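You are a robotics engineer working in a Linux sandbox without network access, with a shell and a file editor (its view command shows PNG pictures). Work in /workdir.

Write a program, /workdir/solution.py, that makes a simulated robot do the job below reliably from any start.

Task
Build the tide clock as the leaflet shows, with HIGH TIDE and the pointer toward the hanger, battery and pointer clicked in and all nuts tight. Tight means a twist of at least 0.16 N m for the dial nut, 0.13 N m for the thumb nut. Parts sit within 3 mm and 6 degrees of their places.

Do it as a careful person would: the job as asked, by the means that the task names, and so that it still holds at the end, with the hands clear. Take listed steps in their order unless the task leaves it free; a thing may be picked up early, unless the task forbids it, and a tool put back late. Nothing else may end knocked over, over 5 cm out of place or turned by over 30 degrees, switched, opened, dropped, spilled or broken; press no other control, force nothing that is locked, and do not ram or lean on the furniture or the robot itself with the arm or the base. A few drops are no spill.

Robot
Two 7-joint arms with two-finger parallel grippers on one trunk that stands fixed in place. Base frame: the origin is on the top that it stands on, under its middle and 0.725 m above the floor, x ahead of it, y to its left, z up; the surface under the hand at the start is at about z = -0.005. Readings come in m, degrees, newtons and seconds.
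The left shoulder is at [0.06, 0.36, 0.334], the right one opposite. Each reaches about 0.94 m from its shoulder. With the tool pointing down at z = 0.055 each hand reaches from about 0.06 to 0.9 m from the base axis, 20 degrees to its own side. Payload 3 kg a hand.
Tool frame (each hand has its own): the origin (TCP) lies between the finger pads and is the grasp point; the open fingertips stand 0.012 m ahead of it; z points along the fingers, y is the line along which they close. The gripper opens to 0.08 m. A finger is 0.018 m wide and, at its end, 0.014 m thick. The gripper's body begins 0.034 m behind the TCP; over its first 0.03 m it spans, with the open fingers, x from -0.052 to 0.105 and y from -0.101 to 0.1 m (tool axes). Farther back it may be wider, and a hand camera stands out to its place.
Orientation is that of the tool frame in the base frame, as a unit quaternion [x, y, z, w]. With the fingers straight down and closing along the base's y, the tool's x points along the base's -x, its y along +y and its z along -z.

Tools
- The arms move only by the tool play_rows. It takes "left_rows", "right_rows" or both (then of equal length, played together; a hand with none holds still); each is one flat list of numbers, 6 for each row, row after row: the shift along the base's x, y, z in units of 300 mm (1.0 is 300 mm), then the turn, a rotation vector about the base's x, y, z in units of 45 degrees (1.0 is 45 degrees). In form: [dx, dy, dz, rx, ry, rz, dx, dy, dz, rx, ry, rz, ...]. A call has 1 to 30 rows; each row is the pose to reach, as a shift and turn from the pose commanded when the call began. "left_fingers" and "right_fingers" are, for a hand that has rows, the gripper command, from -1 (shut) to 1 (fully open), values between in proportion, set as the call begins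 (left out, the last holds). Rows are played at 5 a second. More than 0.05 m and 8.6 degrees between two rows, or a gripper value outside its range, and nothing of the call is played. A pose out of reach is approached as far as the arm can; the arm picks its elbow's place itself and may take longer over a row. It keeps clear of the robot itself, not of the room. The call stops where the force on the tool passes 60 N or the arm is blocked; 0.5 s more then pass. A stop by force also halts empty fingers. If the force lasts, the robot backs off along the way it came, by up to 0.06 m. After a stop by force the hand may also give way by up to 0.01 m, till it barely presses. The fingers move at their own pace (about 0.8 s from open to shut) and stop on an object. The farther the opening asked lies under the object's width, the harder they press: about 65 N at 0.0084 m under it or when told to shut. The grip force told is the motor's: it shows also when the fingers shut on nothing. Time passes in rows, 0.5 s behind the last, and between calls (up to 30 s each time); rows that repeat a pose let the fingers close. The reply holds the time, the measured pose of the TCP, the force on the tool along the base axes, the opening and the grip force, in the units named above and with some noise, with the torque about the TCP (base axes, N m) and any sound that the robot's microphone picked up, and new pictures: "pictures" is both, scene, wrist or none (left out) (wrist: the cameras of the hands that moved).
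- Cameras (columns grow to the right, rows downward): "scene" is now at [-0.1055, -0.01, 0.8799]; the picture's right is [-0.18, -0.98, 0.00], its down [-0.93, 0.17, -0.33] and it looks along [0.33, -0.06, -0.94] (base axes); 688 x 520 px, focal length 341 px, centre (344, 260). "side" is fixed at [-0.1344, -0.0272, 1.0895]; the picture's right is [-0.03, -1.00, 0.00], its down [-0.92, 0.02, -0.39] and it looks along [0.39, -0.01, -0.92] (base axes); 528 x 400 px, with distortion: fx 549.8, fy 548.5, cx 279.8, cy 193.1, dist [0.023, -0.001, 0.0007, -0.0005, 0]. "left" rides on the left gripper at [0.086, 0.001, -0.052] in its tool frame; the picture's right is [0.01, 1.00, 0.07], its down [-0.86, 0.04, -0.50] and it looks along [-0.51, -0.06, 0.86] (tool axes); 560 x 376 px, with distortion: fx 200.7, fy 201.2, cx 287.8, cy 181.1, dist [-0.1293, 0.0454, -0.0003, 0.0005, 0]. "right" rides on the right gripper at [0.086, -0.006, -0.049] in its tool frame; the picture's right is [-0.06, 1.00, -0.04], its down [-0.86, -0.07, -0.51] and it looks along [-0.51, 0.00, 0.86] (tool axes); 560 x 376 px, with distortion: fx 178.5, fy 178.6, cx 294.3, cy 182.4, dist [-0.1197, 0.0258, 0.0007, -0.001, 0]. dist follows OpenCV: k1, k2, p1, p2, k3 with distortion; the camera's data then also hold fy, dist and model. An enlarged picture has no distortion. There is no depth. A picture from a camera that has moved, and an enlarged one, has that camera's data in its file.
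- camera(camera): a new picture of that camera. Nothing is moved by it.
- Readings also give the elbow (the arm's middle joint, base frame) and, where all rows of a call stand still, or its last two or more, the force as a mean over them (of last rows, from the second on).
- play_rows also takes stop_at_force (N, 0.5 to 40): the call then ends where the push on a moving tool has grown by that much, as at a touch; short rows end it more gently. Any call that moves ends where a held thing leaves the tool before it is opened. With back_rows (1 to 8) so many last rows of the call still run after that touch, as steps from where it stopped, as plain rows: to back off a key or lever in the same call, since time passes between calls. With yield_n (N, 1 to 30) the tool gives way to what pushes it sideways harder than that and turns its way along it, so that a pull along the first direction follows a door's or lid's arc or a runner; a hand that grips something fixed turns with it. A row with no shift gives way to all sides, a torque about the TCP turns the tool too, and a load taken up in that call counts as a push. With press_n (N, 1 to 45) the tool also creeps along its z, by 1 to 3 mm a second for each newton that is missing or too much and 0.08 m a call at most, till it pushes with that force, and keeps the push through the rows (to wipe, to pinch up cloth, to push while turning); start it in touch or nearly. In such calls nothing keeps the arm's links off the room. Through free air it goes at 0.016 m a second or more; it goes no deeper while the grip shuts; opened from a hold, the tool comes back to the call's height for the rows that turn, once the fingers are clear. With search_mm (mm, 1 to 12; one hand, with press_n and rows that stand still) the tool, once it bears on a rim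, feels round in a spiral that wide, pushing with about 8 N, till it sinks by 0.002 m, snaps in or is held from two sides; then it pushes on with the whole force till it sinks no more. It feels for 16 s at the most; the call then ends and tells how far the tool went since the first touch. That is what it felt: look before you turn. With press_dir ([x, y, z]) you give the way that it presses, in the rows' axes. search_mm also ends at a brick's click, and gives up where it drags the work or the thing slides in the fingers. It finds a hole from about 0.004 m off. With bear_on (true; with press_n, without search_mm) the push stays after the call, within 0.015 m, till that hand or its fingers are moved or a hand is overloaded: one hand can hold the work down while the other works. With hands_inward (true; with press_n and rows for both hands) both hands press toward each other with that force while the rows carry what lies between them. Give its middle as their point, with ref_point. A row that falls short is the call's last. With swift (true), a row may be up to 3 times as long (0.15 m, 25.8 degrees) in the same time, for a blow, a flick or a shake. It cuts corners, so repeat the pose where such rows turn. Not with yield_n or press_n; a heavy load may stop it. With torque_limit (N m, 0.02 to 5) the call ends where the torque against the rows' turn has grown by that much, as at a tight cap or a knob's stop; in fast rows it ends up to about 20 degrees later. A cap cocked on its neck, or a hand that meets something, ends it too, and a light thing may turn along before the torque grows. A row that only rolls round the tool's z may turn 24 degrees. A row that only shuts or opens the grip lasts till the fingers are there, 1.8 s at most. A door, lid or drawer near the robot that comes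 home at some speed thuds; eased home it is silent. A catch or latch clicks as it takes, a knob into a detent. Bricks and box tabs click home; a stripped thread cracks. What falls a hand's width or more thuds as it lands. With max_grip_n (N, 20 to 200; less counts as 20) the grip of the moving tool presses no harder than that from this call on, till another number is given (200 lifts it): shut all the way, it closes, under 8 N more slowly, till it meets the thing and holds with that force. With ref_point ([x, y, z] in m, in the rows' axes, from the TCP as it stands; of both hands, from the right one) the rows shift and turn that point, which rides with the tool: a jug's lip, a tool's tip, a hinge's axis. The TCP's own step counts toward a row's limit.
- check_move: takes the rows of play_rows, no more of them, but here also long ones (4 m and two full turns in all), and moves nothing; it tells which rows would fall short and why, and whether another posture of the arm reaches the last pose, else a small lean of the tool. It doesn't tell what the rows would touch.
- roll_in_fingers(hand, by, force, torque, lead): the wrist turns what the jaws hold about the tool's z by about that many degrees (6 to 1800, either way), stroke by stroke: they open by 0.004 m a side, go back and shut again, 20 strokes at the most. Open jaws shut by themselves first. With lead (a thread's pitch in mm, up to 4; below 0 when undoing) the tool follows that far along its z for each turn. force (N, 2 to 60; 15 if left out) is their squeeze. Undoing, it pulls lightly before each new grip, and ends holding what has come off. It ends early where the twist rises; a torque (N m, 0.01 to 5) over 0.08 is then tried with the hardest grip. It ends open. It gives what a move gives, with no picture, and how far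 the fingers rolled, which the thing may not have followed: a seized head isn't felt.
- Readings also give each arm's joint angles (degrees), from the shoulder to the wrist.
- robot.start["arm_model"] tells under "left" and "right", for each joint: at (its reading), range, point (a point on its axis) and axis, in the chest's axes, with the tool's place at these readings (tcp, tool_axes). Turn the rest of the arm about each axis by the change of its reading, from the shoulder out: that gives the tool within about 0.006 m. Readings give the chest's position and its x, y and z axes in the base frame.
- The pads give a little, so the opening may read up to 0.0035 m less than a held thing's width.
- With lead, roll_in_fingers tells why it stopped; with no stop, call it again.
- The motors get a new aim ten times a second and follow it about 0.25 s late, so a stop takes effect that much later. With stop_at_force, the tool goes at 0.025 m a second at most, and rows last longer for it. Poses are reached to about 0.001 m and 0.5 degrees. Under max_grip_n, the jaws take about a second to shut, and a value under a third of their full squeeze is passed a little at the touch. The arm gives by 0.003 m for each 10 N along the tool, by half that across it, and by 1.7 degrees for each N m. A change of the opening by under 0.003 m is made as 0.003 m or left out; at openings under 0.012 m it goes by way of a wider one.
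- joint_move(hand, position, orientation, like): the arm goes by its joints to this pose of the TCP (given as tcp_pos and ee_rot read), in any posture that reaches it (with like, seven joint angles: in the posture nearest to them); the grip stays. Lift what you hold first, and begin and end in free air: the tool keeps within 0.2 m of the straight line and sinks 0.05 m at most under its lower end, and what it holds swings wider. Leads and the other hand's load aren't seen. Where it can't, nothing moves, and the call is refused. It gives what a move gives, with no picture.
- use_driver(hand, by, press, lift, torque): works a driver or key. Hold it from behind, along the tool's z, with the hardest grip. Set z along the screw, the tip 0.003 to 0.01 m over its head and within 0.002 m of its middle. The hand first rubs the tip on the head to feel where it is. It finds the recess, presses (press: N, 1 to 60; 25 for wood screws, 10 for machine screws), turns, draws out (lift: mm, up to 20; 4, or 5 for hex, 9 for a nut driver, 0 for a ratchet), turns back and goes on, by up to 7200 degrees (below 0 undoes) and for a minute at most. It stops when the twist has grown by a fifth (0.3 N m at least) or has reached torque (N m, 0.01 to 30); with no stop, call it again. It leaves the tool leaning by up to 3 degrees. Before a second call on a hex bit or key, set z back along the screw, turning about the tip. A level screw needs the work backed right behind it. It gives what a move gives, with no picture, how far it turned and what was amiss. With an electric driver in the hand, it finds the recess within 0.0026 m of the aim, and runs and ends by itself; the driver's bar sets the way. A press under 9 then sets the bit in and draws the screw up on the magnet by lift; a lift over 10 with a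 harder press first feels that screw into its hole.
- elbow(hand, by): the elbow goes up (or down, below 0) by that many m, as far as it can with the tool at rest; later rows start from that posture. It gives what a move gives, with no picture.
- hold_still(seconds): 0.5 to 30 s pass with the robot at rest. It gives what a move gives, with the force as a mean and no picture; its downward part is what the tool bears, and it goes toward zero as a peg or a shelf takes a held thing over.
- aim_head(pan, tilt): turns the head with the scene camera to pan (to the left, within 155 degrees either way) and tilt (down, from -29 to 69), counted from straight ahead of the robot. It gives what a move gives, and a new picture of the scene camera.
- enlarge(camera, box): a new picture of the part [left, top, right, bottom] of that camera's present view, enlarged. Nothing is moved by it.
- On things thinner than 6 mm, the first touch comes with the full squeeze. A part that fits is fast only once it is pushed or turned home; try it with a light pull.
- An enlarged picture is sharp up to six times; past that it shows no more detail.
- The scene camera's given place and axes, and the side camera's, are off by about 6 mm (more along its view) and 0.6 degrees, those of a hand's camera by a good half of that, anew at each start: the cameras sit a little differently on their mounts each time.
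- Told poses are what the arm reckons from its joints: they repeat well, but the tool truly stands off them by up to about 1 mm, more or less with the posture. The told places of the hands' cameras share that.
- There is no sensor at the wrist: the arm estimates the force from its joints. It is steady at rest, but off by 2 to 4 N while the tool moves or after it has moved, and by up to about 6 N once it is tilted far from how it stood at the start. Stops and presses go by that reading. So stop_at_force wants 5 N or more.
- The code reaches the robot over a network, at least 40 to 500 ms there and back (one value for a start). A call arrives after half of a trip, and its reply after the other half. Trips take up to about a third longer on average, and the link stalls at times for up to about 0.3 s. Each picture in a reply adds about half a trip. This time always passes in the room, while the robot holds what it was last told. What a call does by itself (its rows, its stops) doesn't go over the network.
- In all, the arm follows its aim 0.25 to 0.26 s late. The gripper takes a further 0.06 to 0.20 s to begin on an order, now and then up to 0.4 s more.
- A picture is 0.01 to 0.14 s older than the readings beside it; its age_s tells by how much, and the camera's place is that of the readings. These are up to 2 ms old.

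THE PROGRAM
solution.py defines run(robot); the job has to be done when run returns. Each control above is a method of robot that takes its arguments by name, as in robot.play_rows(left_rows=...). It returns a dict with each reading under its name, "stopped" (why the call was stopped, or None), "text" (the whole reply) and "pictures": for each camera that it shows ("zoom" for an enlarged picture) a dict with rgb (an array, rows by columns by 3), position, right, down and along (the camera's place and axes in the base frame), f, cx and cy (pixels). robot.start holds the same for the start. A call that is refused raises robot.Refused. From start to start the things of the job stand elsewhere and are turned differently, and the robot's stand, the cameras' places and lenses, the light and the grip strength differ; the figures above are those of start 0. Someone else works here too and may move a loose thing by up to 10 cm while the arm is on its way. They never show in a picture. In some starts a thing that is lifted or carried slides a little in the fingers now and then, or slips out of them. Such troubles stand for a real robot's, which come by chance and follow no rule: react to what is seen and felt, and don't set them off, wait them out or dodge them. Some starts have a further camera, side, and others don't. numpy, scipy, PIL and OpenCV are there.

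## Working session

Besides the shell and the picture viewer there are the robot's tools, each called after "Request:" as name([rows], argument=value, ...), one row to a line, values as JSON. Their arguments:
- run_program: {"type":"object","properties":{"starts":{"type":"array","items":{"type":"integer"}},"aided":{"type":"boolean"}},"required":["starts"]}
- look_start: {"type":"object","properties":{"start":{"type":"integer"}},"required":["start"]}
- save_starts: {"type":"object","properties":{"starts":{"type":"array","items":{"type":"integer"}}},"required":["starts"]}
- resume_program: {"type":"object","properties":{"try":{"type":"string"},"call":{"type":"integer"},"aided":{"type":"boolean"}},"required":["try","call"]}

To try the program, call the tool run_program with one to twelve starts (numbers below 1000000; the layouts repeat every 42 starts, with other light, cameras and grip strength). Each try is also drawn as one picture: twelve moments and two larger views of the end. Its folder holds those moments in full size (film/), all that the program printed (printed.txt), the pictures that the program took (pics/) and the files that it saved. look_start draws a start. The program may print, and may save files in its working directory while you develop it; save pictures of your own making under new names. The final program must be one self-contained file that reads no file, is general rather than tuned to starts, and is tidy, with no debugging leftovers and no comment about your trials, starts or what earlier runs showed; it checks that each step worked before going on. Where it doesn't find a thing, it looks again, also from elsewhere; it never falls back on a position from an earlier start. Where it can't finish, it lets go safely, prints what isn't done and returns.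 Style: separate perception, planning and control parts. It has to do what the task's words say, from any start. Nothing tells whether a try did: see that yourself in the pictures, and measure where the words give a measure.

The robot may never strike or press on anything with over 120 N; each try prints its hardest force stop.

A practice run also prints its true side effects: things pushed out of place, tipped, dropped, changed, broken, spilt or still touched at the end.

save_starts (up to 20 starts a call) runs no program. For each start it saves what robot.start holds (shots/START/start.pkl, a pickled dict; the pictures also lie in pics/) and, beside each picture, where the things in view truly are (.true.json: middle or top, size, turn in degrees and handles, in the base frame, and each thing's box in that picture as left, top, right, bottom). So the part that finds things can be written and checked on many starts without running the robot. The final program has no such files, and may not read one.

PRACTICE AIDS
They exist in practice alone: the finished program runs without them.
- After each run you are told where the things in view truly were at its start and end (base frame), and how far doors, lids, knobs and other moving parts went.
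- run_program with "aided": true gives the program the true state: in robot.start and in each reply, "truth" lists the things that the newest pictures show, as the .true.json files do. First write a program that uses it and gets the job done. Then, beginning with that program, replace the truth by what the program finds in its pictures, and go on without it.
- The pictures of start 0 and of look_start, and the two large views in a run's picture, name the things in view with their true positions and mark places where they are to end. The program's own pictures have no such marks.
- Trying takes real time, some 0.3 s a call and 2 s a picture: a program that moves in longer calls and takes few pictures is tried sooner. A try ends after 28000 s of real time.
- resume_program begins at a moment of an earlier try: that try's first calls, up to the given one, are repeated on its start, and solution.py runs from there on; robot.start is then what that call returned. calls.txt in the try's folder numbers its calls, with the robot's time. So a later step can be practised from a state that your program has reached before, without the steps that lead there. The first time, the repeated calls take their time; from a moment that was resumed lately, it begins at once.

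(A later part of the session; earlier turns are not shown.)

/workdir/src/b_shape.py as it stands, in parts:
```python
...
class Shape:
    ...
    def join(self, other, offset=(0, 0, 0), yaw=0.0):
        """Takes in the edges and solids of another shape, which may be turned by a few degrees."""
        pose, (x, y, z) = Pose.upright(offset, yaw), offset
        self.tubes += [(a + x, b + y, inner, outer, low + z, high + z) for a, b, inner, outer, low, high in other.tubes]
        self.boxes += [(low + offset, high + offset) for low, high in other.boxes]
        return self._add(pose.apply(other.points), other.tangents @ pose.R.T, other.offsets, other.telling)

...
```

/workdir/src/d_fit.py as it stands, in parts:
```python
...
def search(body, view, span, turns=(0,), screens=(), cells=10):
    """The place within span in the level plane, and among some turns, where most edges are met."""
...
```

```bash
cd /workdir && cat src/h_plan.py; cat dev/hooks.py dev/x_log.py dev/x_once.py build.py lg
```

```text
# ======================================================================================
# Planning: looks, grips and strokes
# ======================================================================================

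FETCH_PITCHES = (0, 20, 35, 48, -20, -30)
SLACK_TO_TAKE, SLACK_TO_LEAVE = 9 * MM, 4 * MM


def tool_pose(body, grip):
    """The tool's pose for a grip; a pitched hand holds with the lower corners of its pads."""
    R = body.pose.R @ pointing_down(grip.yaw, grip.pitch)
    pad = vec(-5.5 * np.sign(grip.pitch), 0, 9) * MM
    above_tips = (3 * abs(R[2, 2]) + 3.5 * abs(R[2, 0])) * MM
    return Pose(body.to_room(grip.spot) + UP * above_tips - R @ pad, R)


def column(room, pose, bulk):
    """Poses from one near the table straight up to the height of travel."""
    top = max(room.travel_height(pose, bulk) - pose.p[2], 0.0)
    return [pose.raised(height) for height in (0, min(top, 0.012), min(top, 0.03), top)]


def effort(room, hand, poses, bulk, handled=None, roomy=0.006):
    """How awkward some tool poses are for an arm: 0 if easy and roomy, endless if they cannot be had."""
    postures = [Posture(hand, pose) for pose in poses]
    if not all(posture.possible for posture in postures):
        return math.inf
    gap = room.clearance(hand, poses, bulk, handled)
    return max(posture.strain for posture in postures) + 2 * max(0.0, 1 - gap / roomy) if gap > 0 else math.inf


@dataclass
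class Move:
    """A thing is to be taken with a grip and set down as the body goal, in the clock or else on the table."""
    hand: str
    grip: Grip
    goal: Body
    into_clock: bool
    cost: float

    @property
    def key(self):
        return self.hand, self.grip.spot[:2], self.grip.yaw, self.grip.pitch, self.into_clock

    @property
    def width(self):
        return self.grip.width * self.goal.size * MM


def grip_effort(room, hand, body, grip, slack, handled, roomy):
    bulk = Bulk(grip.width * body.size * MM + slack)
    return effort(room, hand, column(room, tool_pose(body, grip), bulk), bulk, handled, roomy)


def moves_into_clock(room, thing, seat, body=None):
    """Ways to put a thing straight into its seat, from where it lies or from where body lies."""
    goal = room.seated(seat)
    goal = goal.at(goal.pose.at_height(room.height(seat.landing)))
    period = thing.kind.symmetry or 15
    goals = [goal.nudged(vec(0, 0, 0, 0, 0, angle, 0)) for angle in range(0, 360, period)]
    body, known, moves = body or thing.body, {}, []
    for hand, grip in itertools.product(HANDS, thing.kind.grips):
        taking = grip.cost + grip_effort(room, hand, body, grip, SLACK_TO_TAKE, thing, 0.008)
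        if taking == math.inf:
            continue
        options, twist = [], Posture(hand, tool_pose(body, grip)).twist
        for target in goals:
            pose = tool_pose(target, grip)
            key = (hand, *pose.p.round(3), round(pose.yaw))
            if key not in known:
                known[key] = grip_effort(room, hand, target, grip, SLACK_TO_LEAVE, thing, 0.004), Posture(hand, pose).twist
            leaving, end_twist = known[key]
            options.append(Move(hand, grip, target, True, taking + leaving + abs(end_twist - twist) / 900))
        moves.append(min(options, key=lambda move: move.cost))
    return [move for move in moves if move.cost < math.inf]


def free_places(room, hand, thing):
    """Places on the table with room for a thing and the fingers round it, the best for an arm first."""
    places = room.table.places(0.02)
    places = places[room.table.covers(places, thing.body.radius + 0.03) & (places[:, 0] > 0.14)]
    bodies = room.fixtures + [other.body for other in room.things if other is not thing]
    gaps = np.min([body.distance(places + UP * 0.002, 0.3) for body in bodies], axis=0) - thing.body.radius
    stretch = {side: np.abs(np.linalg.norm((places - SHOULDERS[side])[:, :2], axis=1) - 0.5) for side in HANDS}
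    merit = np.minimum(gaps, 0.05) - np.maximum(stretch[hand] - 0.14, 0) - 0.05 * sum(stretch.values())
    merit[gaps < 0.008] = -np.inf
    while merit.max() > -np.inf:
        best = places[merit.argmax()]
        merit[np.linalg.norm(places - best, axis=1) < 0.06] = -np.inf
        yield best


def resting_places(room, hand, thing, grip):
    """Bodies as which a thing held with a grip can be set on the table, the best first."""
    for place in itertools.islice(free_places(room, hand, thing), 6):
        easy = bearing(place - SHOULDERS[hand]) + 180 - grip.yaw
        for angle in (0, 40, -40, 80, -80, 120, -120, 180):
            body = thing.body.at(Pose.upright(place, easy + angle))
            if grip_effort(room, hand, body, grip, SLACK_TO_TAKE, thing, 0.012) < 1.0:
                yield body


def moves_to_table(room, thing, seat):
    """Ways to fetch a thing out of an awkward place to one from which it can be put into its seat."""
    holds = []
    for hand, grip, pitch in itertools.product(HANDS, thing.kind.spare_grips or thing.kind.grips, FETCH_PITCHES):
        grip = replace(grip, pitch=pitch)
        cost = abs(pitch) / 40 + grip_effort(room, hand, thing.body, grip, SLACK_TO_TAKE, thing, 0.008)
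        if cost < math.inf:
            holds.append((cost, hand, grip))
    for cost, hand, grip in sorted(holds, key=lambda hold: hold[0]):
        for body in itertools.islice(resting_places(room, hand, thing, grip), 12):
            if moves_into_clock(room, thing, seat, body):
                yield Move(hand, grip, body, False, cost)
                break


def viewpoints(room, hand, camera, body, like, bulk, distance, slant):
    """Tool poses from which a hand's camera sees a whole body, best at a slant from above and turned like a given one."""
    centre = (body.edges.min(axis=0) + body.edges.max(axis=0)) / 2
    radius = np.linalg.norm(body.edges - centre, axis=1).max() + 0.012
    distance = distance or max(0.14, 1.8 * radius)
    spare = max(0.0, camera.half_angle - math.degrees(math.atan2(radius, distance)))
    wanted, options = Posture(hand, like), []
    for angle, pitch, further in itertools.product(range(-180, 180, 30), (0, 20, 35, 48, -20), (1.0, 1.4)):
        R = pointing_down(wanted.yaw + angle, pitch)
        for aside in {float(np.clip(30 - pitch - slant, -spare, spare)), 0.0}:
            sight = R @ turn((0, aside, 0)) @ camera.mount.R[:, 2]
            eye = centre - sight * distance * further
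            pose = Pose(eye - R @ camera.mount.p, R)
            posture = Posture(hand, pose)
            cost = (abs(math.degrees(math.acos(-sight[2])) - slant) / 40 + abs(posture.twist - wanted.twist) / 120
                    + 2 * (further - 1) + np.linalg.norm(posture.lean - wanted.lean) / 25 + posture.strain)
            line = np.linspace(centre + UP * 0.01, eye, 16)
            if posture.possible and all(fixture.distance(line).min() > 0 for fixture in room.fixtures):
                options.append((cost, pose))
    for _, pose in sorted(options, key=lambda option: option[0]):
        if pose.p[2] > room.level + 0.04 and room.clearance(hand, column(room, pose, bulk), bulk) > 0.012:
            yield pose


def poses_to_press(room, hand, point, yaws):
    """Tool poses that put the shut fingertips on a point of the clock, the best first."""
    poses = [Pose(point + UP * FINGERTIP, pointing_down(yaw)) for yaw in yaws]
    costs = [effort(room, hand, column(room, pose, Bulk(0)), Bulk(0), room.clock) + k / 50 for k, pose in enumerate(poses)]
    return [poses[k] for k in np.argsort(costs) if costs[k] < math.inf]


def stroke_range(room, hand, point, opening):
    """The widest run of tool yaws, as its lowest and highest, through which a hand can roll about a point."""
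    middle = bearing(point - SHOULDERS[hand]) + MIDDLE_TWIST[hand]
    yaws = middle + np.arange(-150, 151, 7.5)

    def clear(yaw):
        pose = Pose(point, pointing_down(yaw))
        return Posture(hand, pose).possible and room.clearance(hand, [pose], Bulk(opening), room.clock) > 0.002

    runs = [list(run) for free, run in itertools.groupby(yaws, clear) if free]
    run = max(runs, key=len, default=[middle])
    return run[0], run[-1]


import sys,time,pickle,traceback,os,numpy as np,cv2
SKIP=('left_','right_','chest','head','clock','left joints','right joints')
def go(G,robot,main,stop_on_setback=False):
    log=open('log.txt','w',buffering=1); t0=time.time(); N=[0]; TR={}; depth=[0]; clock=[0]; out=sys.stdout
    def L(*a): print('%3d %4.0f'%(N[0],clock[0]),*a,file=log)
    G['L']=L; G['TR']=TR; G['N']=N
    def P(*a): L('PRINT',*a); print('[%d]'%N[0],*a,file=out)
    G['print']=P
    f3=lambda v,k=1000:'['+' '.join('%.1f'%(x*k) for x in v)+']'
    class Proxy:
        start=robot.start; Refused=robot.Refused
        def __reduce__(s): return (int,())
        def __getattr__(s,name):
            def call(**kw):
                N[0]+=1
                try: o=getattr(robot,name)(**kw)
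                except robot.Refused as e: L('  . REFUSED',name,e); raise
                clock[0]=o.get('clock',clock[0])
                if o.get('truth') is not None: TR[N[0]]=o['truth']
                h=kw.get('hand') or next((h for h in('left','right') if h+'_rows' in kw),None)
                ex=' | '.join(l for l in o['text'].split('\n') if not l.startswith(SKIP)).replace("the force on the tool changed by as much as was asked; the commanded pose now lies on the row's line, as far along as the tool got",'FORCE')
                if name=='check_move': L('  . check',h,'ok' if 'every row' in ex else ex[:260])
                elif h: L('  .',name[:5],h[0],len(kw.get(h+'_rows',()))//6,f3(o[h+'_tcp_pos']),'F',f3(o[h+'_ft_force'],1),'Tz',o[h+'_ft_torque'][2],'w%.1f'%(o[h+'_grip_width']*1e3),'q',np.round(o[h+'_joint angles']).astype(int).tolist(),ex[:200])
                else: L('  .',name,kw.get('camera',''))
                return o
            return call
    fits=[]; _fit=G['fit']
    def fit(body,views,free,screens=(),**k):
        F=_fit(body,views,free,screens,**k); fits.append((F,views,list(screens),body)); return F
    G['fit']=fit
    _look=G['Camera'].look
    def look(s,*a,**k): v=_look(s,*a,**k); v.n=N[0]; return v
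    G['Camera'].look=look
    OFF={'case':('wooden clock case',-21),'movement':('clock movement',4),'dial':('tide dial',0),'ring':('porthole ring',0),'battery':('clock battery',0),'dial nut':('dial nut',0),'pointer':('clock pointer',-17),'thumb nut':('thumb nut',0)}
    def kindname(b): return next((k.name for k in G['KINDS'] if k.shape is b.shape),'leaflet' if b.shape is G['LEAFLET'] else 'case')
    def err(b,n=None):
        name=kindname(b)
        if name not in OFF or not TR: return ''
        T=[t for k in ([n] if n in TR else sorted(TR)[-5:]) for t in TR[k] if t['name']==OFF[name][0]]
        if not T: return 'no-truth'
        d=lambda t:b.pose.p-np.array([*(np.array(t['centre'])+G['heading'](t['yaw']+90)*OFF[name][1]*b.size*.001)[:2],t['centre'][2]-.007*b.size if name=='battery' else t['foot_top_z'][0]])
        t=min(T,key=lambda t:np.linalg.norm(d(t))); sym=0 if 'nut' in name else 180 if name=='ring' else 360
        return 'ERR'+f3(d(t))+(' y%.1f'%G['wrap'](b.pose.yaw-t['yaw'],sym) if sym else '')+(' truetilt%d'%t['tilt'] if t['tilt'] else '')
    G['err']=err
    def show(b): return '%s %s yaw%.1f'%(kindname(b),f3(b.pose.p),b.pose.yaw)+(' tilt%.1f'%b.pose.tilt if b.pose.tilt>0.01 else '')
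    def save(tag,F):
        os.makedirs('ov',exist_ok=True); ims={}
        for f,views,screens,_ in F:
            for v in views:
                im=ims.setdefault(getattr(v,'n',0),cv2.resize(v.rgb,None,fx=1.5,fy=1.5,interpolation=cv2.INTER_CUBIC))
                t=G['Trace'](f.body,v,screens)
                if len(t.index):
                    for p,q in zip(t.pixels,t.nearest_edges(.0003)[1]):
                        c=((p+0.5)*1.5-0.5)*16; cv2.circle(im,(int(c[0]),int(c[1])),18,(0,255,0) if q>0.4 else (255,0,255),-1,cv2.LINE_AA,4)
        for n,im in ims.items(): cv2.imwrite('ov_%03d_%s.jpg'%(n,tag),im[...,::-1],[1,88])
    def hook(owner,name,mode):
        f=owner[name] if isinstance(owner,dict) else getattr(owner,name)
        def w(*a,**k):
            i=len(fits)
            if mode=='step': L('>>',name,*[getattr(x,'name',None) or getattr(getattr(x,'kind',None),'name','') for x in a[1:]],'real%.0f'%(time.time()-t0))
            if name=='fit_part':
                B=a[0]; G['BUILDER']=B
                class Pk(pickle.Pickler):
                    def persistent_id(s,o): return ids.get(id(o))
                ids={id(o):k for k,o in consts().items()}; Pk(open('state_%d.pkl'%N[0],'wb')).dump((B,a[1]))
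            r=None
            try: r=f(*a,**k); return r
            finally:
                F=fits[i:]
                if mode=='fits':
                    for x,v,_,b0 in F: L(' ',name,show(x.body),'d',f3(x.body.pose.p-b0.pose.p),'sc%.2f n%d'%(x.score(),len(x.trust)),err(x.body,v[-1].n))
                    save(name,F)
                if name=='find_again':
                    th=a[2]; L(' ',name,r,show(th.body),'sc%.2f'%th.score,err(th.body,a[3].n)); save(name,[x for x in F if x[0].body is th.body] or F[-1:])
                if name=='gather':
                    for th in a[0].room.things: L('  seen',show(th.body),'sc%.2f'%th.score,err(th.body))
                if name=='calibrate':
                    L('  calib',a[1].hand,f3(a[1].camera.error[:3]),np.round(a[1].camera.error[3:],2),'size%.4f level%.1f'%(a[0].room.size,a[0].room.level*1e3),['%.2f'%x[0].score() for x in F[-8:]],err(a[0].room.clock.body)); save(name,[x for x in F if len(x[1])>2][-1:])
                if name=='choose' and r: m=r[0]; L('  move',m.hand,'clock' if m.into_clock else 'table',np.round(m.grip.spot,1),m.grip.yaw,'pitch',m.grip.pitch,'cost%.2f'%m.cost)
                if name in('gauge_nut','watch_turning','tighten','push_home'): L('  =',name,r if r is None or isinstance(r,(bool,np.bool_)) else '%.2f'%(r*(1e3 if name=='gauge_nut' else 1)))
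                if name=='run_stroke': L('  = run_stroke',r,'gap %.2f'%(a[0].room.gap(a[2])*1e3))
                if name=='lower_into' and a[1].load: L('  landed at %.2f'%a[0].room.clock.body.to_drawing(a[1].carried.pose.p)[2],'off',f3(a[1].carried.pose.p-a[0].room.seated(a[2]).pose.p))
                if name=='fit_part': del fits[:]
        if isinstance(owner,dict): owner[name]=w
        else: setattr(owner,name,w)
    proxy=Proxy()
    def consts():
        C={'robot':proxy}
        for k,o in G.items():
            if isinstance(o,type) and o.__module__==G['Pose'].__module__: C[k]=o
        for k in (G['CASE'],*G['KINDS']): C['kind '+k.name]=k; C['shape '+k.name]=k.shape
        for s in G['SEATS']: C['seat '+s.name]=s
        return C
    def restore(path):
        C=consts()
        class U(pickle.Unpickler):
            def persistent_load(s,k): return C[k]
        N[0]=int(path.split('_')[-1][:-4]); return U(open(path,'rb')).load()
    G['restore']=restore
    for n in('track_clock','line_up','inspect','watch_turning','gauge_nut'): hook(G['Lookout'],n,'fits')
    hook(G,'triangulate','fits')
    for n in('find_again','gather'): hook(G['Lookout'],n,'')
    for n in('survey','search_table','calibrate','study'): hook(G['Lookout'],n,'step')
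    for n in('fit_part','choose','take','set_down','bring_over','lower_into','press_in','push_home','screw_down','tighten','run_stroke','free_hands'):
        if hasattr(G['Builder'],n): hook(G['Builder'],n,'step')
    try: main(proxy)
    except Exception: P(traceback.format_exc()[-900:])
    L('END real%.0f'%(time.time()-t0)); pickle.dump(TR,open('truth.pkl','wb'))
_run=run
def run(robot):
    import sys; sys.path.insert(0,'/workdir/dev')
    import hooks
    hooks.go(globals(),robot,_run)
TRIES_PER_STEP=4
import glob,sys
s=''.join(open(f).read() for f in sorted(glob.glob('/workdir/src/*.py')))
for f in sys.argv[1:]: s+=open(f).read()
open('/workdir/solution.py','w').write(s.rstrip()+'\n'); compile(s,'solution.py','exec')
#!/bin/bash
f=$(ls -d /workdir/runs/$1*/ | head -1)log.txt
awk -v a=${2:-0} -v b=${3:-99999} '$1>=a && $1<=b' $f | if [ -z "$4" ]; then grep -v '   \. \|inspect case'; else sed 's/ q \[[^]]*\]//'; fi | cut -c1-${W:-170}
```

```bash
cd /workdir && ls; ls dev; ls tries 2>/dev/null | tail -30; cat dev/tt.py dev/st.py dev/lib.py dev/ed.py dev/tr.py
```

```text
build.py
dev
lg
mont.py
pics
runs
shots
solution.py
src
start0
tools_list.py
__pycache__
base.py
e.py
ed.py
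hooks.py
lib.py
meas.py
scales.npy
st.py
t1.py
t10.py
t11.py
t12.py
t13.py
t14.py
t2.py
t3.py
t4.py
t5.py
t6.py
t7.py
t8.py
t9.py
td.py
tp.py
tq.py
tr.py
tt.py
x_elbow.py
x_exp1.py
x_log.py
x_once.py
x_probe.py
x_survey.py
"""summary of tightening phases: python dev/tt.py RUN"""
import sys,pickle,glob,re,numpy as np
wrap=lambda a:(a+180)%360-180
for d in sorted(glob.glob('/workdir/runs/%s*/'%sys.argv[1])):
    try: TR=pickle.load(open(d+'truth.pkl','rb'))
    except Exception: TR={}
    L=open(d+'log.txt').read().split('\n'); on=False; last=None; out=[]; prev=''; g=[]
    def rel(n,p,name):
        T=TR.get(n,[]); c=[t for t in T if 'case' in t['name']]; N=[t for t in T if name in t['name']]; D=[t for t in T if 'tide dial' in t['name']]
        if not c or not N: return '?'
        t=min(N,key=lambda t:np.hypot(t['centre'][0]-p[0]/1e3,t['centre'][1]-p[1]/1e3))
        return 'n%d'%wrap(t['yaw']-c[0]['yaw'])+(' d%d'%wrap(D[0]['yaw']-c[0]['yaw']) if D and name=='dial nut' else '')
    for l in L:
        m=re.search(r'\[(\S+) (\S+) (\S+)\] F \[\S+ \S+ (\S+)\] Tz (\S+) w(\S+)',l)
        if m: last=[float(x) for x in m.groups()]
        if '>> screw_down' in l: name='dial nut' if 'dial' in l else 'thumb nut'; n0=int(l.split()[0]); first=None; g=[]
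        if '= gauge_nut' in l: g.append(l.split()[-1])
        if '= watch_turning' in l:
            n=int(l.split()[0]); prev='(%s %s w%.1f T%.2f F%d)'%(l.split()[-1][:-1],rel(n,last,name),last[5],last[4],last[3])
            first=first or rel(n,last,name)
            if on: out.append(prev)
        if '= run_stroke True' in l: out=['%s %s %d-%s first %s gauges %s gap %s\n   '%(d.split('/')[-2][4:],name,n0,l.split()[0],first,' '.join(g),l.split()[-1]),prev]
        if '>> tighten' in l: on=True
        if '= tighten' in l: on=False; print(*out,l.split()[-1])
from lib import *
def consts():
    G=globals(); C={'robot':None}
    for k,o in G.items():
        if isinstance(o,type): C[k]=o
    for k in (CASE,*KINDS): C['kind '+k.name]=k; C['shape '+k.name]=k.shape
    for s in SEATS: C['seat '+s.name]=s
    return C
def restore(run,n):
    C=consts()
    class U(pickle.Unpickler):
        def persistent_load(s,k): return C[k]
    return U(open(f'/workdir/runs/{run}/state_{n}.pkl','rb')).load()
def pics(run):
    """my call number -> (camera, file)"""
    ns=[(int(l.split()[0]),l.split()[-1]) for l in open(f'/workdir/runs/{run}/log.txt') if '. enlarge' in l]
    fs=sorted(glob.glob(f'/workdir/runs/{run}/pics/*zoom.png'),key=lambda f:int(os.path.basename(f).split('_')[0]))
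    assert len(ns)==len(fs),(len(ns),len(fs))
    return {n:(c,f) for (n,c),f in zip(ns,fs)}
def getview(run,n,B):
    c,f=pics(run)[n]; cam=B.lookout.head if c=='scene' else B.arms[c].camera
    v=View(loadpic(f),cam.error); v.n=n
    v.tool=v.told@cam.mount.inverse(); v.screens=[]
    if c!='scene':
        w=[float(l.split(' w')[1].split()[0]) for l in open(f'/workdir/runs/{run}/log.txt') if ' Tz ' in l and int(l.split()[0])<n and l.split()[4]==c[0]][-1]
        v.screens=[Body(draw_fingers(round(w)),v.tool)]
    return v
def truths(run,n,s):
    T=pickle.load(open(f'/workdir/runs/{run}/truth.pkl','rb'))[n]
    return [truebody(t,s) for t in T if t['name'] in NAMES]
import glob,json,sys,os
_src=''.join(open(f).read() for f in sorted(glob.glob('/workdir/src/*.py')))
open('/tmp/_all.py','w').write(_src)
exec(compile(_src,'/tmp/_all.py','exec'))
from PIL import Image
np.set_printoptions(precision=4,suppress=True,linewidth=160)
def loadpic(f):
    p=json.load(open(f.replace('.png','.json'))); p['rgb']=np.array(Image.open(f).convert('RGB')); return p
def LV(run,n,err=np.zeros(6)):
    return View(loadpic(glob.glob(f'/workdir/runs/{run:03d}_*/pics/{n:03d}_zoom.png')[0]),err)
def overlay(body,view,screens=(),k=2,reach=0.3,crop=True):
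    im=cv2.resize(view.rgb,None,fx=k,fy=k,interpolation=cv2.INTER_CUBIC)
    P=[]
    for b in (body if isinstance(body,list) else [body]):
        t=Trace(b,view,screens)
        if not len(t.index): continue
        o,w=t.nearest_edges(reach*MM)
        for p,q in zip(t.pixels,w):
            c=((p+0.5)*k-0.5); P.append(c)
            cv2.circle(im,(int(c[0]*16),int(c[1]*16)),20,(0,255,0) if q>0.4 else (255,0,255),-1,cv2.LINE_AA,4)
    if crop and P:
        P=np.array(P);a=np.maximum(P.min(0)-30,0).astype(int);b=(P.max(0)+30).astype(int)
        im=im[a[1]:b[1],a[0]:b[0]]
    return im
def sheet(ims,out='/tmp/m1.png',cols=3,cell=(560,420),labels=None):
    rows=(len(ims)+cols-1)//cols
    M=np.zeros((rows*cell[1],cols*cell[0],3),np.uint8)
    for i,im in enumerate(ims):
        f=min(cell[0]/im.shape[1],cell[1]/im.shape[0]); im=cv2.resize(im,(int(im.shape[1]*f),int(im.shape[0]*f)),interpolation=cv2.INTER_AREA if f<1 else cv2.INTER_CUBIC)
        if labels: cv2.putText(im,str(labels[i]),(3,14),0,0.5,(255,255,0),1,cv2.LINE_AA)
        y,x=(i//cols)*cell[1],(i%cols)*cell[0]; M[y:y+im.shape[0],x:x+im.shape[1]]=im
    Image.fromarray(M).save(out)
def refine_shape(make,params,sets,fixed=(),reach=(0.8,0.5,0.4,0.3,0.3),free=freedom(0.01,0.003,0,5),prior=1.0):
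    """sets: list of [body, views, screens]; solves the drawing's dimensions together with the poses"""
    from scipy.optimize import least_squares
    names=[k for k in params if k not in fixed]; params=dict(params); p0=dict(params)
    act=np.flatnonzero(free)
    for r in reach:
        sh=make(**params); obs=[]
        for i,S in enumerate(sets):
            S[0]=Body(sh,S[0].pose,S[0].size)
            for v in S[1]:
                t=Trace(S[0],v,S[2] if len(S)>2 else ())
                if not len(t.index): continue
                o,w=t.nearest_edges(r*MM); obs.append((i,t,o,w))
        def unpack(x):
            P=dict(params); P.update({k:params[k]+x[j] for j,k in enumerate(names)})
            sh=make(**P); B=[]
            for i,S in enumerate(sets):
                st=np.zeros(7); st[act]=x[len(names)+i*len(act):][:len(act)]*free[act]*0.1
                B.append(Body(sh,S[0].pose,S[0].size).nudged(st))
            return P,B
        def res(x):
            P,B=unpack(x); out=[np.array([(P[k]-p0[k])/prior for k in names]),x[len(names):]*0.1]
            for i,t,o,w in obs:
                b=B[i]; px=t.view.project(b.to_room(b.shape.outline(b.to_drawing(t.view.pose.p))[t.index]))
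                out.append((((px-t.pixels)*t.across).sum(1)-o)*np.sqrt(w))
            return np.concatenate(out)
        sol=least_squares(res,np.zeros(len(names)+len(sets)*len(act)),loss='soft_l1',f_scale=0.5,max_nfev=8,diff_step=None)
        params,B=unpack(sol.x)
        for S,b in zip(sets,B): S[0]=b
    print({k:round(float(v),2) for k,v in params.items()},'trust %.2f'%np.concatenate([o[3] for o in obs]).mean(),'rms %.2f'%np.sqrt(np.mean(sol.fun**2)))
    return params
import pickle
NAMES={'wooden clock case':(CASE,-21),'clock movement':(MOVEMENT,4),'tide dial':(DIAL,0),'porthole ring':(RING,0),'clock battery':(BATTERY,0),'dial nut':(DIAL_NUT,0),'clock pointer':(POINTER,-17),'thumb nut':(THUMB_NUT,0)}
SC=np.load('/workdir/dev/scales.npy')
def truebody(t,s):
    k,o=NAMES[t['name']]; p=vec(*t['centre'])+heading(t['yaw']+90)*o*s*MM
    p[2]=t['centre'][2]-0.007*s if k is BATTERY else t['foot_top_z'][0]
    return k,Body(k.shape,Pose.upright(p,t['yaw']),s)
def zooms(d): return [View(loadpic(f),np.zeros(6)) for f in sorted(glob.glob(d+'/pics/*zoom.png'))]
def sub(p,a,b):
    p='/workdir/src/'+p if '/' not in p else p
    s=open(p).read(); assert s.count(a)==1,(p,s.count(a),a); open(p,'w').write(s.replace(a,b))
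def between(p,a,b,new):
    p='/workdir/src/'+p if '/' not in p else p
    s=open(p).read(); i=s.index(a); j=s.index(b,i+1) if b else len(s); open(p,'w').write(s[:i]+new+s[j:])
import sys,pickle,glob
TR=pickle.load(open(glob.glob('/workdir/runs/%s*/truth.pkl'%sys.argv[1])[0],'rb'))
a,b=int(sys.argv[2]),int(sys.argv[3]); names=sys.argv[4:]
for n in sorted(TR):
    if a<=n<=b:
        s=' | '.join('%s %s z%s y%s t%s'%(t['name'][-9:],[round(x*1e3) for x in t['centre'][:2]],[round(x*1e3) for x in t['foot_top_z']],t['yaw'],t['tilt']) for t in TR[n] if any(k in t['name'] for k in names))
        if s: print(n,s)
```

```bash
cd /workdir; python dev/tt.py 030; ls runs | tail -12; df -h . | tail -1
```

```text
start11 dial nut 199-297 first n-165 d1 gauges 6.61 6.36 5.30 3.90 3.37 2.35 1.60 0.73 -0.05 gap -0.13
    (9.7 n-119 d0 w17.2 T0.18 F4) (1.6 n-129 d0 w17.6 T0.37 F25) (-0.4 n-133 d-1 w18.0 T0.25 F22) (8.4 n-134 d-1 w18.0 T0.16 F0) True
start12 dial nut 170-272 first n121 d0 gauges 5.18 4.13 3.43 2.70 1.70 1.16 0.53 0.24 gap -0.05
    (14.1 n103 d-2 w15.8 T0.22 F5) (-0.6 n101 d-1 w16.6 T0.19 F26) (0.6 n87 d-3 w16.6 T0.40 F31) (8.2 n87 d-3 w16.6 T0.08 F2) True
start2 dial nut 188-276 first n-18 d0 gauges 5.19 4.45 3.83 3.83 2.02 0.91 0.87 -0.35 gap -0.19
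    (10.0 n13 d-2 w16.1 T0.16 F5) (0.7 n-1 d-1 w16.1 T0.21 F27) (-0.1 n-6 d-1 w15.4 T0.27 F28) (-0.7 n-11 d-1 w15.1 T0.63 F28) (-0.1 n-24 d-2 w15.1 T0.59 F24) None
start2 dial nut 312-322 first n-25 d-2 gauges 0.21 gap -0.06
    (15.8 n-25 d-2 w15.3 T0.10 F2) (3.5 n-32 d-2 w15.3 T0.64 F28) (12.9 n-35 d-3 w15.3 T0.84 F24) (10.2 n-35 d-3 w15.3 T0.14 F1) True
start2 thumb nut 416-504 first n-48 gauges 5.19 4.56 3.77 3.48 2.46 1.69 0.97 0.34 gap 0.07
    (10.6 n-107 w18.1 T0.16 F6) (-0.0 n-120 w18.1 T0.27 F39) (0.1 n-134 w18.1 T0.31 F41) (0.1 n-147 w18.3 T0.59 F44) None
start2 thumb nut 565-574 first n-146 gauges 1.06 gap 0.51
    (15.5 n-146 w19.2 T0.15 F4) (0.4 n-161 w18.9 T0.24 F41) (10.1 n-163 w18.9 T0.17 F39) (Non n-164 w18.9 T0.24 F44) None
start3 dial nut 210-298 first n48 d0 gauges 4.90 4.53 5.06 2.82 1.85 1.82 0.74 0.37 gap 0.14
    (9.3 n2 d-1 w16.8 T-0.09 F5) (0.6 n-8 d-1 w16.9 T0.56 F25) (-0.3 n-9 d-1 w17.9 T0.18 F22) (8.7 n-10 d-2 w17.8 T0.13 F1) True
start3 thumb nut 400-462 first n151 gauges 5.95 5.19 5.33 3.77 4.03 2.94 1.84 0.42 gap 0.66
    (25.1 n93 w20.8 T-0.01 F5) (-0.6 n94 w19.8 T0.24 F33) (9.1 n95 w19.7 T0.21 F1) True
start3 thumb nut 498-602 first n-39 gauges 5.45 4.42 3.54 2.98 2.11 1.37 0.57 -0.22 gap -0.33
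    (13.6 n-79 w20.9 T0.02 F4) (-0.9 n-80 w20.7 T0.08 F32) (-0.0 n-80 w19.8 T0.21 F0) False
start3 thumb nut 498-619 first n-39 gauges 5.45 4.42 3.54 2.98 2.11 1.37 0.57 -0.22 0.04 gap -0.18
    (13.6 n-80 w19.7 T0.17 F3) (11.3 n-81 w19.8 T0.59 F36) (9.4 n-81 w19.7 T0.24 F0) True
start4 dial nut 215-247 first n138 d1 gauges 5.34 4.87 3.03 3.16 gap 2.44
    (3.5 n-65 d1 w18.0 T-0.13 F3) (-2.9 n-80 d1 w17.8 T-0.01 F27) (-0.0 n-95 d1 w17.8 T-0.06 F25) (-0.0 n-110 d1 w17.8 T0.08 F29) (0.0 n-121 d1 w17.8 T-0.21 F1) False
start4 dial nut 215-312 first n138 d1 gauges 5.34 4.87 3.03 3.16 1.01 1.28 0.03 gap -0.12
    (11.8 n-96 d0 w17.8 T0.12 F5) (-0.7 n-97 d0 w17.3 T0.29 F23) (-0.0 n-109 d0 w17.3 T0.40 F26) (-0.1 n-121 d0 w17.4 T0.71 F28) (9.9 n-121 d0 w17.4 T0.13 F1) True
start5 dial nut 164-294 first n-122 d-2 gauges 6.15 5.40 3.63 2.82 2.91 2.20 1.36 -0.36 -0.20 gap -0.82
    (10.7 n-136 d-3 w15.1 T0.43 F2) (-0.2 n-136 d-3 w15.8 T0.52 F25) (-0.0 n-137 d-3 w15.8 T0.41 F26) (0.0 n-138 d-3 w15.1 T0.44 F26) (-0.0 n-141 d-4 w15.5 T0.49 F27) (-0.0 n-141 d-4 w15.5 T0.30 F25) None
start5 dial nut 333-343 first n-141 d-3 gauges -0.44 gap -0.73
    (10.6 n-141 d-3 w15.8 T0.35 F5) (0.0 n-141 d-3 w15.8 T0.23 F25) (0.0 n-143 d-3 w15.1 T0.47 F26) (0.0 n-154 d-3 w15.1 T0.66 F27) (0.1 n-158 d-3 w15.8 T0.59 F27) (0.0 n-158 d-3 w15.8 T0.26 F29) (2.8 n-158 d-3 w15.1 T0.12 F1) False
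start5 dial nut 333-373 first n-141 d-3 gauges -0.44 0.14 gap -0.41
    (6.5 n-159 d-4 w15.1 T0.36 F2) (-0.1 n-162 d-4 w15.8 T0.38 F25) (0.1 n-162 d-4 w15.8 T0.37 F27) (0.0 n-163 d-4 w15.1 T0.39 F27) (0.1 n-163 d-4 w15.8 T0.70 F25) (-0.0 n-163 d-4 w15.8 T0.31 F26) (7.9 n-163 d-4 w15.8 T0.35 F-1) True
start8 dial nut 168-416 first n41 d0 gauges 5.28 4.32 3.46 2.73 2.03 1.35 0.71 -0.88 0.02 0.48 0.77 0.25 gap -0.30
    (4.5 n-105 d-4 w15.5 T0.66 F1) (3.7 n-105 d-4 w15.8 T0.25 F23) (-3.7 n-105 d-4 w14.8 T0.27 F28) (-0.0 n-105 d-4 w15.5 T0.37 F25) (-0.0 n-106 d-4 w15.8 T0.11 F26) (0.2 n-106 d-4 w14.8 T0.35 F25) (4.6 n-107 d-4 w14.8 T0.30 F0) False
start8 dial nut 168-449 first n41 d0 gauges 5.28 4.32 3.46 2.73 2.03 1.35 0.71 -0.88 0.02 0.48 0.77 0.25 0.17 gap -0.27
    (11.9 n-106 d-4 w14.8 T0.41 F0) (0.3 n-106 d-3 w15.8 T0.36 F25) (0.2 n-106 d-3 w15.1 T0.27 F29) (0.2 n-106 d-3 w15.1 T0.55 F29) (-0.0 n-106 d-3 w15.8 T0.27 F30) (-0.0 n-107 d-3 w15.5 T0.21 F30) (0.0 n-108 d-4 w14.8 T0.08 F-1) False
start8 dial nut 168-480 first n41 d0 gauges 5.28 4.32 3.46 2.73 2.03 1.35 0.71 -0.88 0.02 0.48 0.77 0.25 0.17 0.14 gap -0.22
    (3.6 n-108 d-5 w15.8 T0.34 F5) (-4.0 n-108 d-4 w15.1 T0.26 F27) (-0.1 n-108 d-4 w15.5 T0.45 F27) (-0.0 n-108 d-4 w15.8 T0.42 F29) (-0.0 n-109 d-4 w14.8 T0.19 F27) (-0.7 n-109 d-4 w15.5 T0.52 F28) (10.2 n-108 d-4 w15.5 T0.39 F-1) True
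start9 dial nut 171-273 first n-105 d0 gauges 5.42 5.18 4.11 3.24 2.51 1.68 1.02 -0.01 gap -0.36
    (13.7 n59 d-2 w15.6 T-0.02 F4) (0.2 n55 d-2 w16.6 T0.23 F23) (-0.7 n49 d-3 w16.9 T0.02 F23) (0.4 n42 d-3 w16.8 T0.00 F26) (0.1 n34 d-4 w16.3 T-0.06 F24) (3.9 n34 d-4 w15.6 T-0.16 F1) False
start9 dial nut 171-299 first n-105 d0 gauges 5.42 5.18 4.11 3.24 2.51 1.68 1.02 -0.01 0.06 gap -0.23
    (11.2 n33 d-4 w15.6 T0.19 F5) (0.0 n33 d-4 w16.8 T0.20 F22) (-0.3 n31 d-5 w16.8 T-0.05 F20) (0.6 n31 d-5 w16.1 T-0.45 F0) False
start9 dial nut 171-319 first n-105 d0 gauges 5.42 5.18 4.11 3.24 2.51 1.68 1.02 -0.01 0.06 0.09 gap -0.14
    (8.1 n31 d-4 w15.9 T0.09 F3) (-0.0 n31 d-4 w16.6 T0.20 F22) (-0.3 n30 d-4 w16.8 T0.12 F24) (0.4 n30 d-4 w15.8 T-0.08 F0) False
start9 dial nut 171-340 first n-105 d0 gauges 5.42 5.18 4.11 3.24 2.51 1.68 1.02 -0.01 0.06 0.09 1.54 gap 0.64
    (17.6 n29 d-5 w15.9 T0.22 F3) (-1.2 n29 d-5 w16.5 T0.42 F26) (1.0 n29 d-5 w16.5 T0.06 F24) (0.1 n28 d-5 w15.6 T0.08 F26) (-0.4 n28 d-5 w16.5 T0.27 F27) (0.0 n28 d-5 w16.5 T0.06 F25) (1.3 n28 d-5 w15.8 T-0.18 F0) False
start9 dial nut 171-367 first n-105 d0 gauges 5.42 5.18 4.11 3.24 2.51 1.68 1.02 -0.01 0.06 0.09 1.54 0.71 gap 0.56
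    (7.8 n28 d-5 w15.6 T0.06 F2) (-0.3 n28 d-5 w16.5 T0.29 F25) (0.4 n27 d-5 w16.5 T-0.17 F26) (0.1 n27 d-5 w15.6 T-0.06 F25) (0.0 n27 d-5 w16.3 T0.05 F28) (0.0 n27 d-5 w16.5 T0.01 F29) (Non n27 d-5 w16.2 T-0.14 F-1) None
start9 dial nut 408-421 first n27 d-5 gauges 0.06 gap 0.17
    (12.1 n27 d-5 w15.9 T0.21 F3) (1.6 n27 d-5 w16.8 T0.11 F24) (0.8 n25 d-5 w16.8 T0.09 F27) (-0.3 n24 d-6 w16.1 T-0.01 F26) (9.9 n23 d-6 w15.9 T-0.13 F0) True
028_start12
028_start2
028_start3
029_start2
030_start11
030_start12
030_start2
030_start3
030_start4
030_start5
030_start8
030_start9
/dev/vda        252G  2.8G   79G   4% /
```

```bash
cd /workdir && cat > dev/tw.py <<'EOF'
import sys,glob,re,numpy as np
for d in sorted(glob.glob('/workdir/runs/%s*/'%sys.argv[1])):
    T=[];W=[];last=None;on=False
    for l in open(d+'log.txt'):
        m=re.search(r'\[(\S+) (\S+) (\S+)\] F \[\S+ \S+ (\S+)\] Tz (\S+) w(\S+)',l)
        if m: last=[float(x) for x in m.groups()]
        if '>> screw_down' in l: T=[];W=[];on=True;name=l.split('>>')[1][12:30]
        if '= gauge_nut' in l and on: W.append('|%.1f'%last[5])
        if '= watch_turning' in l and on: T.append(last[4]); W.append('%.1f(%s)'%(last[5],l.split()[-1][:-3]))
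        if '= run_stroke True' in l and on:
            on=False; print(d.split('/')[-2],name,'med %.2f sd %.2f'%(np.median(T),np.std(T)),' '.join('%.2f'%t for t in T[:40])); print('     ',' '.join(W[:60]).replace('(0)','').replace('(-0)',''))
EOF
python dev/tw.py 030
```

```text
030_start11  dial nut real344
 med -0.03 sd 0.08 0.06 -0.09 -0.23 -0.08 -0.05 -0.05 0.02 0.03 -0.05 -0.14 0.09 -0.20 0.00 0.00 0.04 0.04 -0.01 -0.01 -0.09 -0.04 -0.07 -0.02 -0.04 0.01 -0.16 -0.03 -0.07 -0.05 -0.03 0.07 0.18
      |16.8 16.8 16.8 |17.2 17.2 17.2 |17.2 17.2 17.2 |17.2 17.2 17.2 |17.2 17.2 17.2 |17.2 17.2 17.2 |17.2 17.2 17.2 |17.2 17.2 17.2 17.2 17.2 17.2 17.2 17.2 17.2 17.2 |17.2 17.2 17.2 17.2 17.2 17.2 17.2 17.2 17.2(9)
030_start12  dial nut real347
 med 0.00 sd 0.09 0.00 -0.04 0.01 -0.05 -0.04 -0.10 0.02 -0.04 0.05 -0.07 -0.01 -0.15 0.04 0.02 -0.09 -0.17 -0.20 0.04 -0.04 0.03 0.08 -0.04 0.03 -0.07 -0.14 -0.04 0.01 0.12 0.04 -0.09 0.00 0.10 0.09 0.24 0.22
      |15.5 15.5 15.5 |15.5 15.5 15.5 |15.8 15.8 15.8 |15.8 15.8 15.8 |15.8 15.8 15.8 |15.8 15.8 15.8 |15.8 15.8 15.8 15.8 15.8 15.8 15.8 15.8 15.8 15.8 15.8 15.8 15.8 15.8 15.8 15.8 15.8 15.8 15.8 |15.8 15.8 15.8 15.8(1) 15.8(2) 15.8(14)
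030_start2  dial nut real308
 med 0.04 sd 0.07 -0.06 -0.04 0.03 0.09 0.06 0.08 0.04 0.10 0.05 -0.08 0.05 -0.11 0.05 0.02 0.06 0.05 0.12 -0.08 0.01 -0.04 0.02 0.02 0.07 -0.05 0.20 0.06 0.03 0.16
      |15.8 15.8 15.8 |16.1 16.1 16.1 |16.1 16.1 16.1 |16.1 16.1 16.1 |16.1 16.1 16.1 |16.1 16.1 16.1 |16.2 16.2 16.2 16.2(1) 16.2(1) 16.2(-1) 16.2 16.2 16.2 16.2 16.1 16.1 16.1 |16.1 16.1 16.1 16.1 16.1(10)
030_start2  dial nut real542
 med 0.10 sd 0.00 0.10
      |15.3 15.3(15)
030_start2  first thumb nut r med 0.07 sd 0.09 0.04 0.01 -0.03 0.01 0.16 0.31 0.01 0.08 -0.07 0.07 0.00 -0.03 0.01 0.08 0.10 0.01 0.06 0.14 0.08 -0.02 0.17 0.06 0.10 0.24 -0.04 0.09 0.15 0.16
      |18.1 18.1 18.1 |18.1 18.1 18.1 |18.1 18.1 18.1 |18.1 18.1 18.1 |18.1 18.1 18.1 |18.1 18.1 18.1 |18.1 18.1 18.1 18.1 18.1 18.1 18.1 |18.1 18.1 18.1 18.1 18.1 18.1 18.1 18.1 18.1 18.1 18.1(10)
030_start2  first thumb nut r med 0.15 sd 0.00 0.15
      |19.2 19.2(15)
030_start3  dial nut real375
 med 0.07 sd 0.13 0.09 0.04 0.16 -0.01 0.23 0.05 0.11 0.08 -0.01 0.04 0.10 0.34 -0.04 0.00 0.08 0.03 0.14 0.09 -0.05 -0.05 0.18 0.15 -0.16 -0.12 0.10 -0.10 0.47 -0.09
      |16.8 16.8 16.8 |16.8 16.8 16.8 |16.8 16.8 16.8 |16.8 16.8 16.8 |16.7 16.7 16.7 |16.7 16.7 16.7 |16.7 16.7(1) 16.7 16.7 16.7 16.7 16.7 16.7 16.7 16.7(-1) 16.7 |16.7 16.7 16.7 16.7 16.7 16.7 16.8(9)
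030_start3  first thumb nut r med 0.05 sd 0.05 0.09 0.05 -0.06 0.05 0.05 0.01 0.13 0.09 0.06 0.00 0.15 0.02 0.03 0.07 -0.01
      |20.7 20.7 20.7 |20.8 20.8 20.8 |20.8 20.8 20.8 |20.8 20.8 20.8 |20.9 20.8 20.8 |20.9 20.9 20.9 |20.9 20.9 20.9 |20.9 20.8(25)
030_start3  second thumb nut  med 0.06 sd 0.08 0.03 0.03 0.03 0.02 0.02 0.09 0.11 0.09 0.07 0.08 0.08 0.11 -0.01 0.00 0.00 0.03 0.06 0.02 0.00 0.15 0.04 0.12 0.17 0.12 0.23 0.04 0.23 -0.03 0.18 0.04 0.10 0.05 0.04 0.09 0.36 0.02
      |21.0 21.0 21.0 |21.0 21.0(1) 21.0 |21.0 21.0(1) 21.0(-1) |21.0 21.0(1) 21.0 |20.9 20.9(1) 20.9 |20.9 20.9(1) 20.9 |20.9 20.9 20.9 20.9 20.9 20.9 20.9 20.9 20.9 20.9(-1) 20.9 20.9 20.9 20.9 20.9 20.9(-1) |20.9 20.9 20.9 20.9 20.9 20.9 20.9 20.9(1) 20.9(1) 20.9(13)
030_start4  dial nut real366
 med -0.01 sd 0.06 0.03 0.07 -0.03 0.00 -0.10 -0.01 -0.02 -0.13
      |17.7 17.7 17.7 |17.7 17.7(-1) 17.7(1) |17.7 17.7(-1) 17.7 |18.0 18.0(-1) 18.0(3)
030_start5  dial nut real302
 med 0.18 sd 0.15 0.18 0.20 0.23 -0.04 0.33 0.03 0.18 0.18 0.12 0.22 0.09 0.16 0.13 0.20 0.12 0.01 -0.05 0.21 0.29 0.16 0.21 0.10 0.05 0.23 0.11 0.24 0.26 -0.08 0.18 0.09 0.17 0.22 0.16 0.24 0.11 0.06 0.12 0.22 0.21 0.08
      |15.1 15.1(2) 15.1 |15.1 15.1 15.1(-1) |15.1 15.1 15.1 |15.1 15.1 15.1 |15.1 15.1 15.1 |15.1 15.1 15.1 |15.1 15.1 15.1 |15.5 15.1 15.1 15.1 15.1 15.1 15.1 15.1 15.1 15.1 15.1 15.1 15.1(-1) 15.1 15.1(1) 15.1 15.1 15.1(-1) 15.1(1) |15.1 15.1 15.1 15.1 15.1 15.1 15.1 15.1 15.1 15.1 15.1(1) 15.5(-1) 15.8 16.2 15.5(1) 15.1(10)
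030_start5  dial nut real693
 med 0.35 sd 0.00 0.35
      |15.8 15.8(10)
030_start8  dial nut real336
 med 0.29 sd 0.16 0.21 0.25 0.28 0.28 0.22 0.10 0.04 0.17 0.10 0.27 0.30 0.19 0.22 0.22 0.13 0.18 0.16 0.27 0.21 0.16 0.18 0.29 0.28 0.27 0.18 0.24 0.10 0.12 0.23 0.12 0.40 0.18 0.26 0.24 0.14 0.16 0.40 0.26 0.29 0.61
      |14.8 14.8 14.8 |14.8 14.8 14.8 |14.8 14.8 14.8 |14.8 14.8 14.8 |14.8 14.8 14.8 |14.8 14.8 14.8 |14.8 14.8 14.8 14.8 14.8 14.8 14.8 14.8 14.8 14.8 14.8 14.8 14.8 14.8 14.8 |14.8 14.8 14.8 14.8 14.8 14.8 14.8 14.8 14.8 14.8 14.8 14.8 14.8 14.8 14.8 15.1 15.8 15.1 14.8 |15.1 15.8 15.5 14.8 15.8 15.5 14.8(2) 15.5(1)
030_start9  dial nut real336
 med -0.20 sd 0.12 -0.09 -0.20 -0.26 -0.20 -0.17 -0.21 -0.23 -0.25 -0.25 -0.24 -0.23 -0.16 -0.28 -0.14 -0.21 -0.49 -0.34 -0.20 -0.31 -0.18 -0.24 -0.24 -0.31 -0.06 -0.15 -0.26 -0.13 -0.15 -0.31 -0.16 -0.11 -0.02 0.21 -0.02 -0.02
      |16.5 16.5 16.5(-1) |16.5 16.5 16.5 |16.5 16.5 16.5 |16.5 16.5 16.5 |16.5 16.5 16.5 |16.6 16.6 16.6 |16.8 16.8 16.8(1) 16.8 16.8 16.8 |16.6 16.6 16.6 16.6 16.6 16.6 16.6 16.6 16.6 16.6 16.6 16.6 16.6(1) 16.6 16.6 16.1 15.6 15.6(1) 15.6(13)
030_start9  dial nut real930
 med 0.09 sd 0.12 -0.03 0.21
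      |16.6 15.9(-3) 15.9(12)
```

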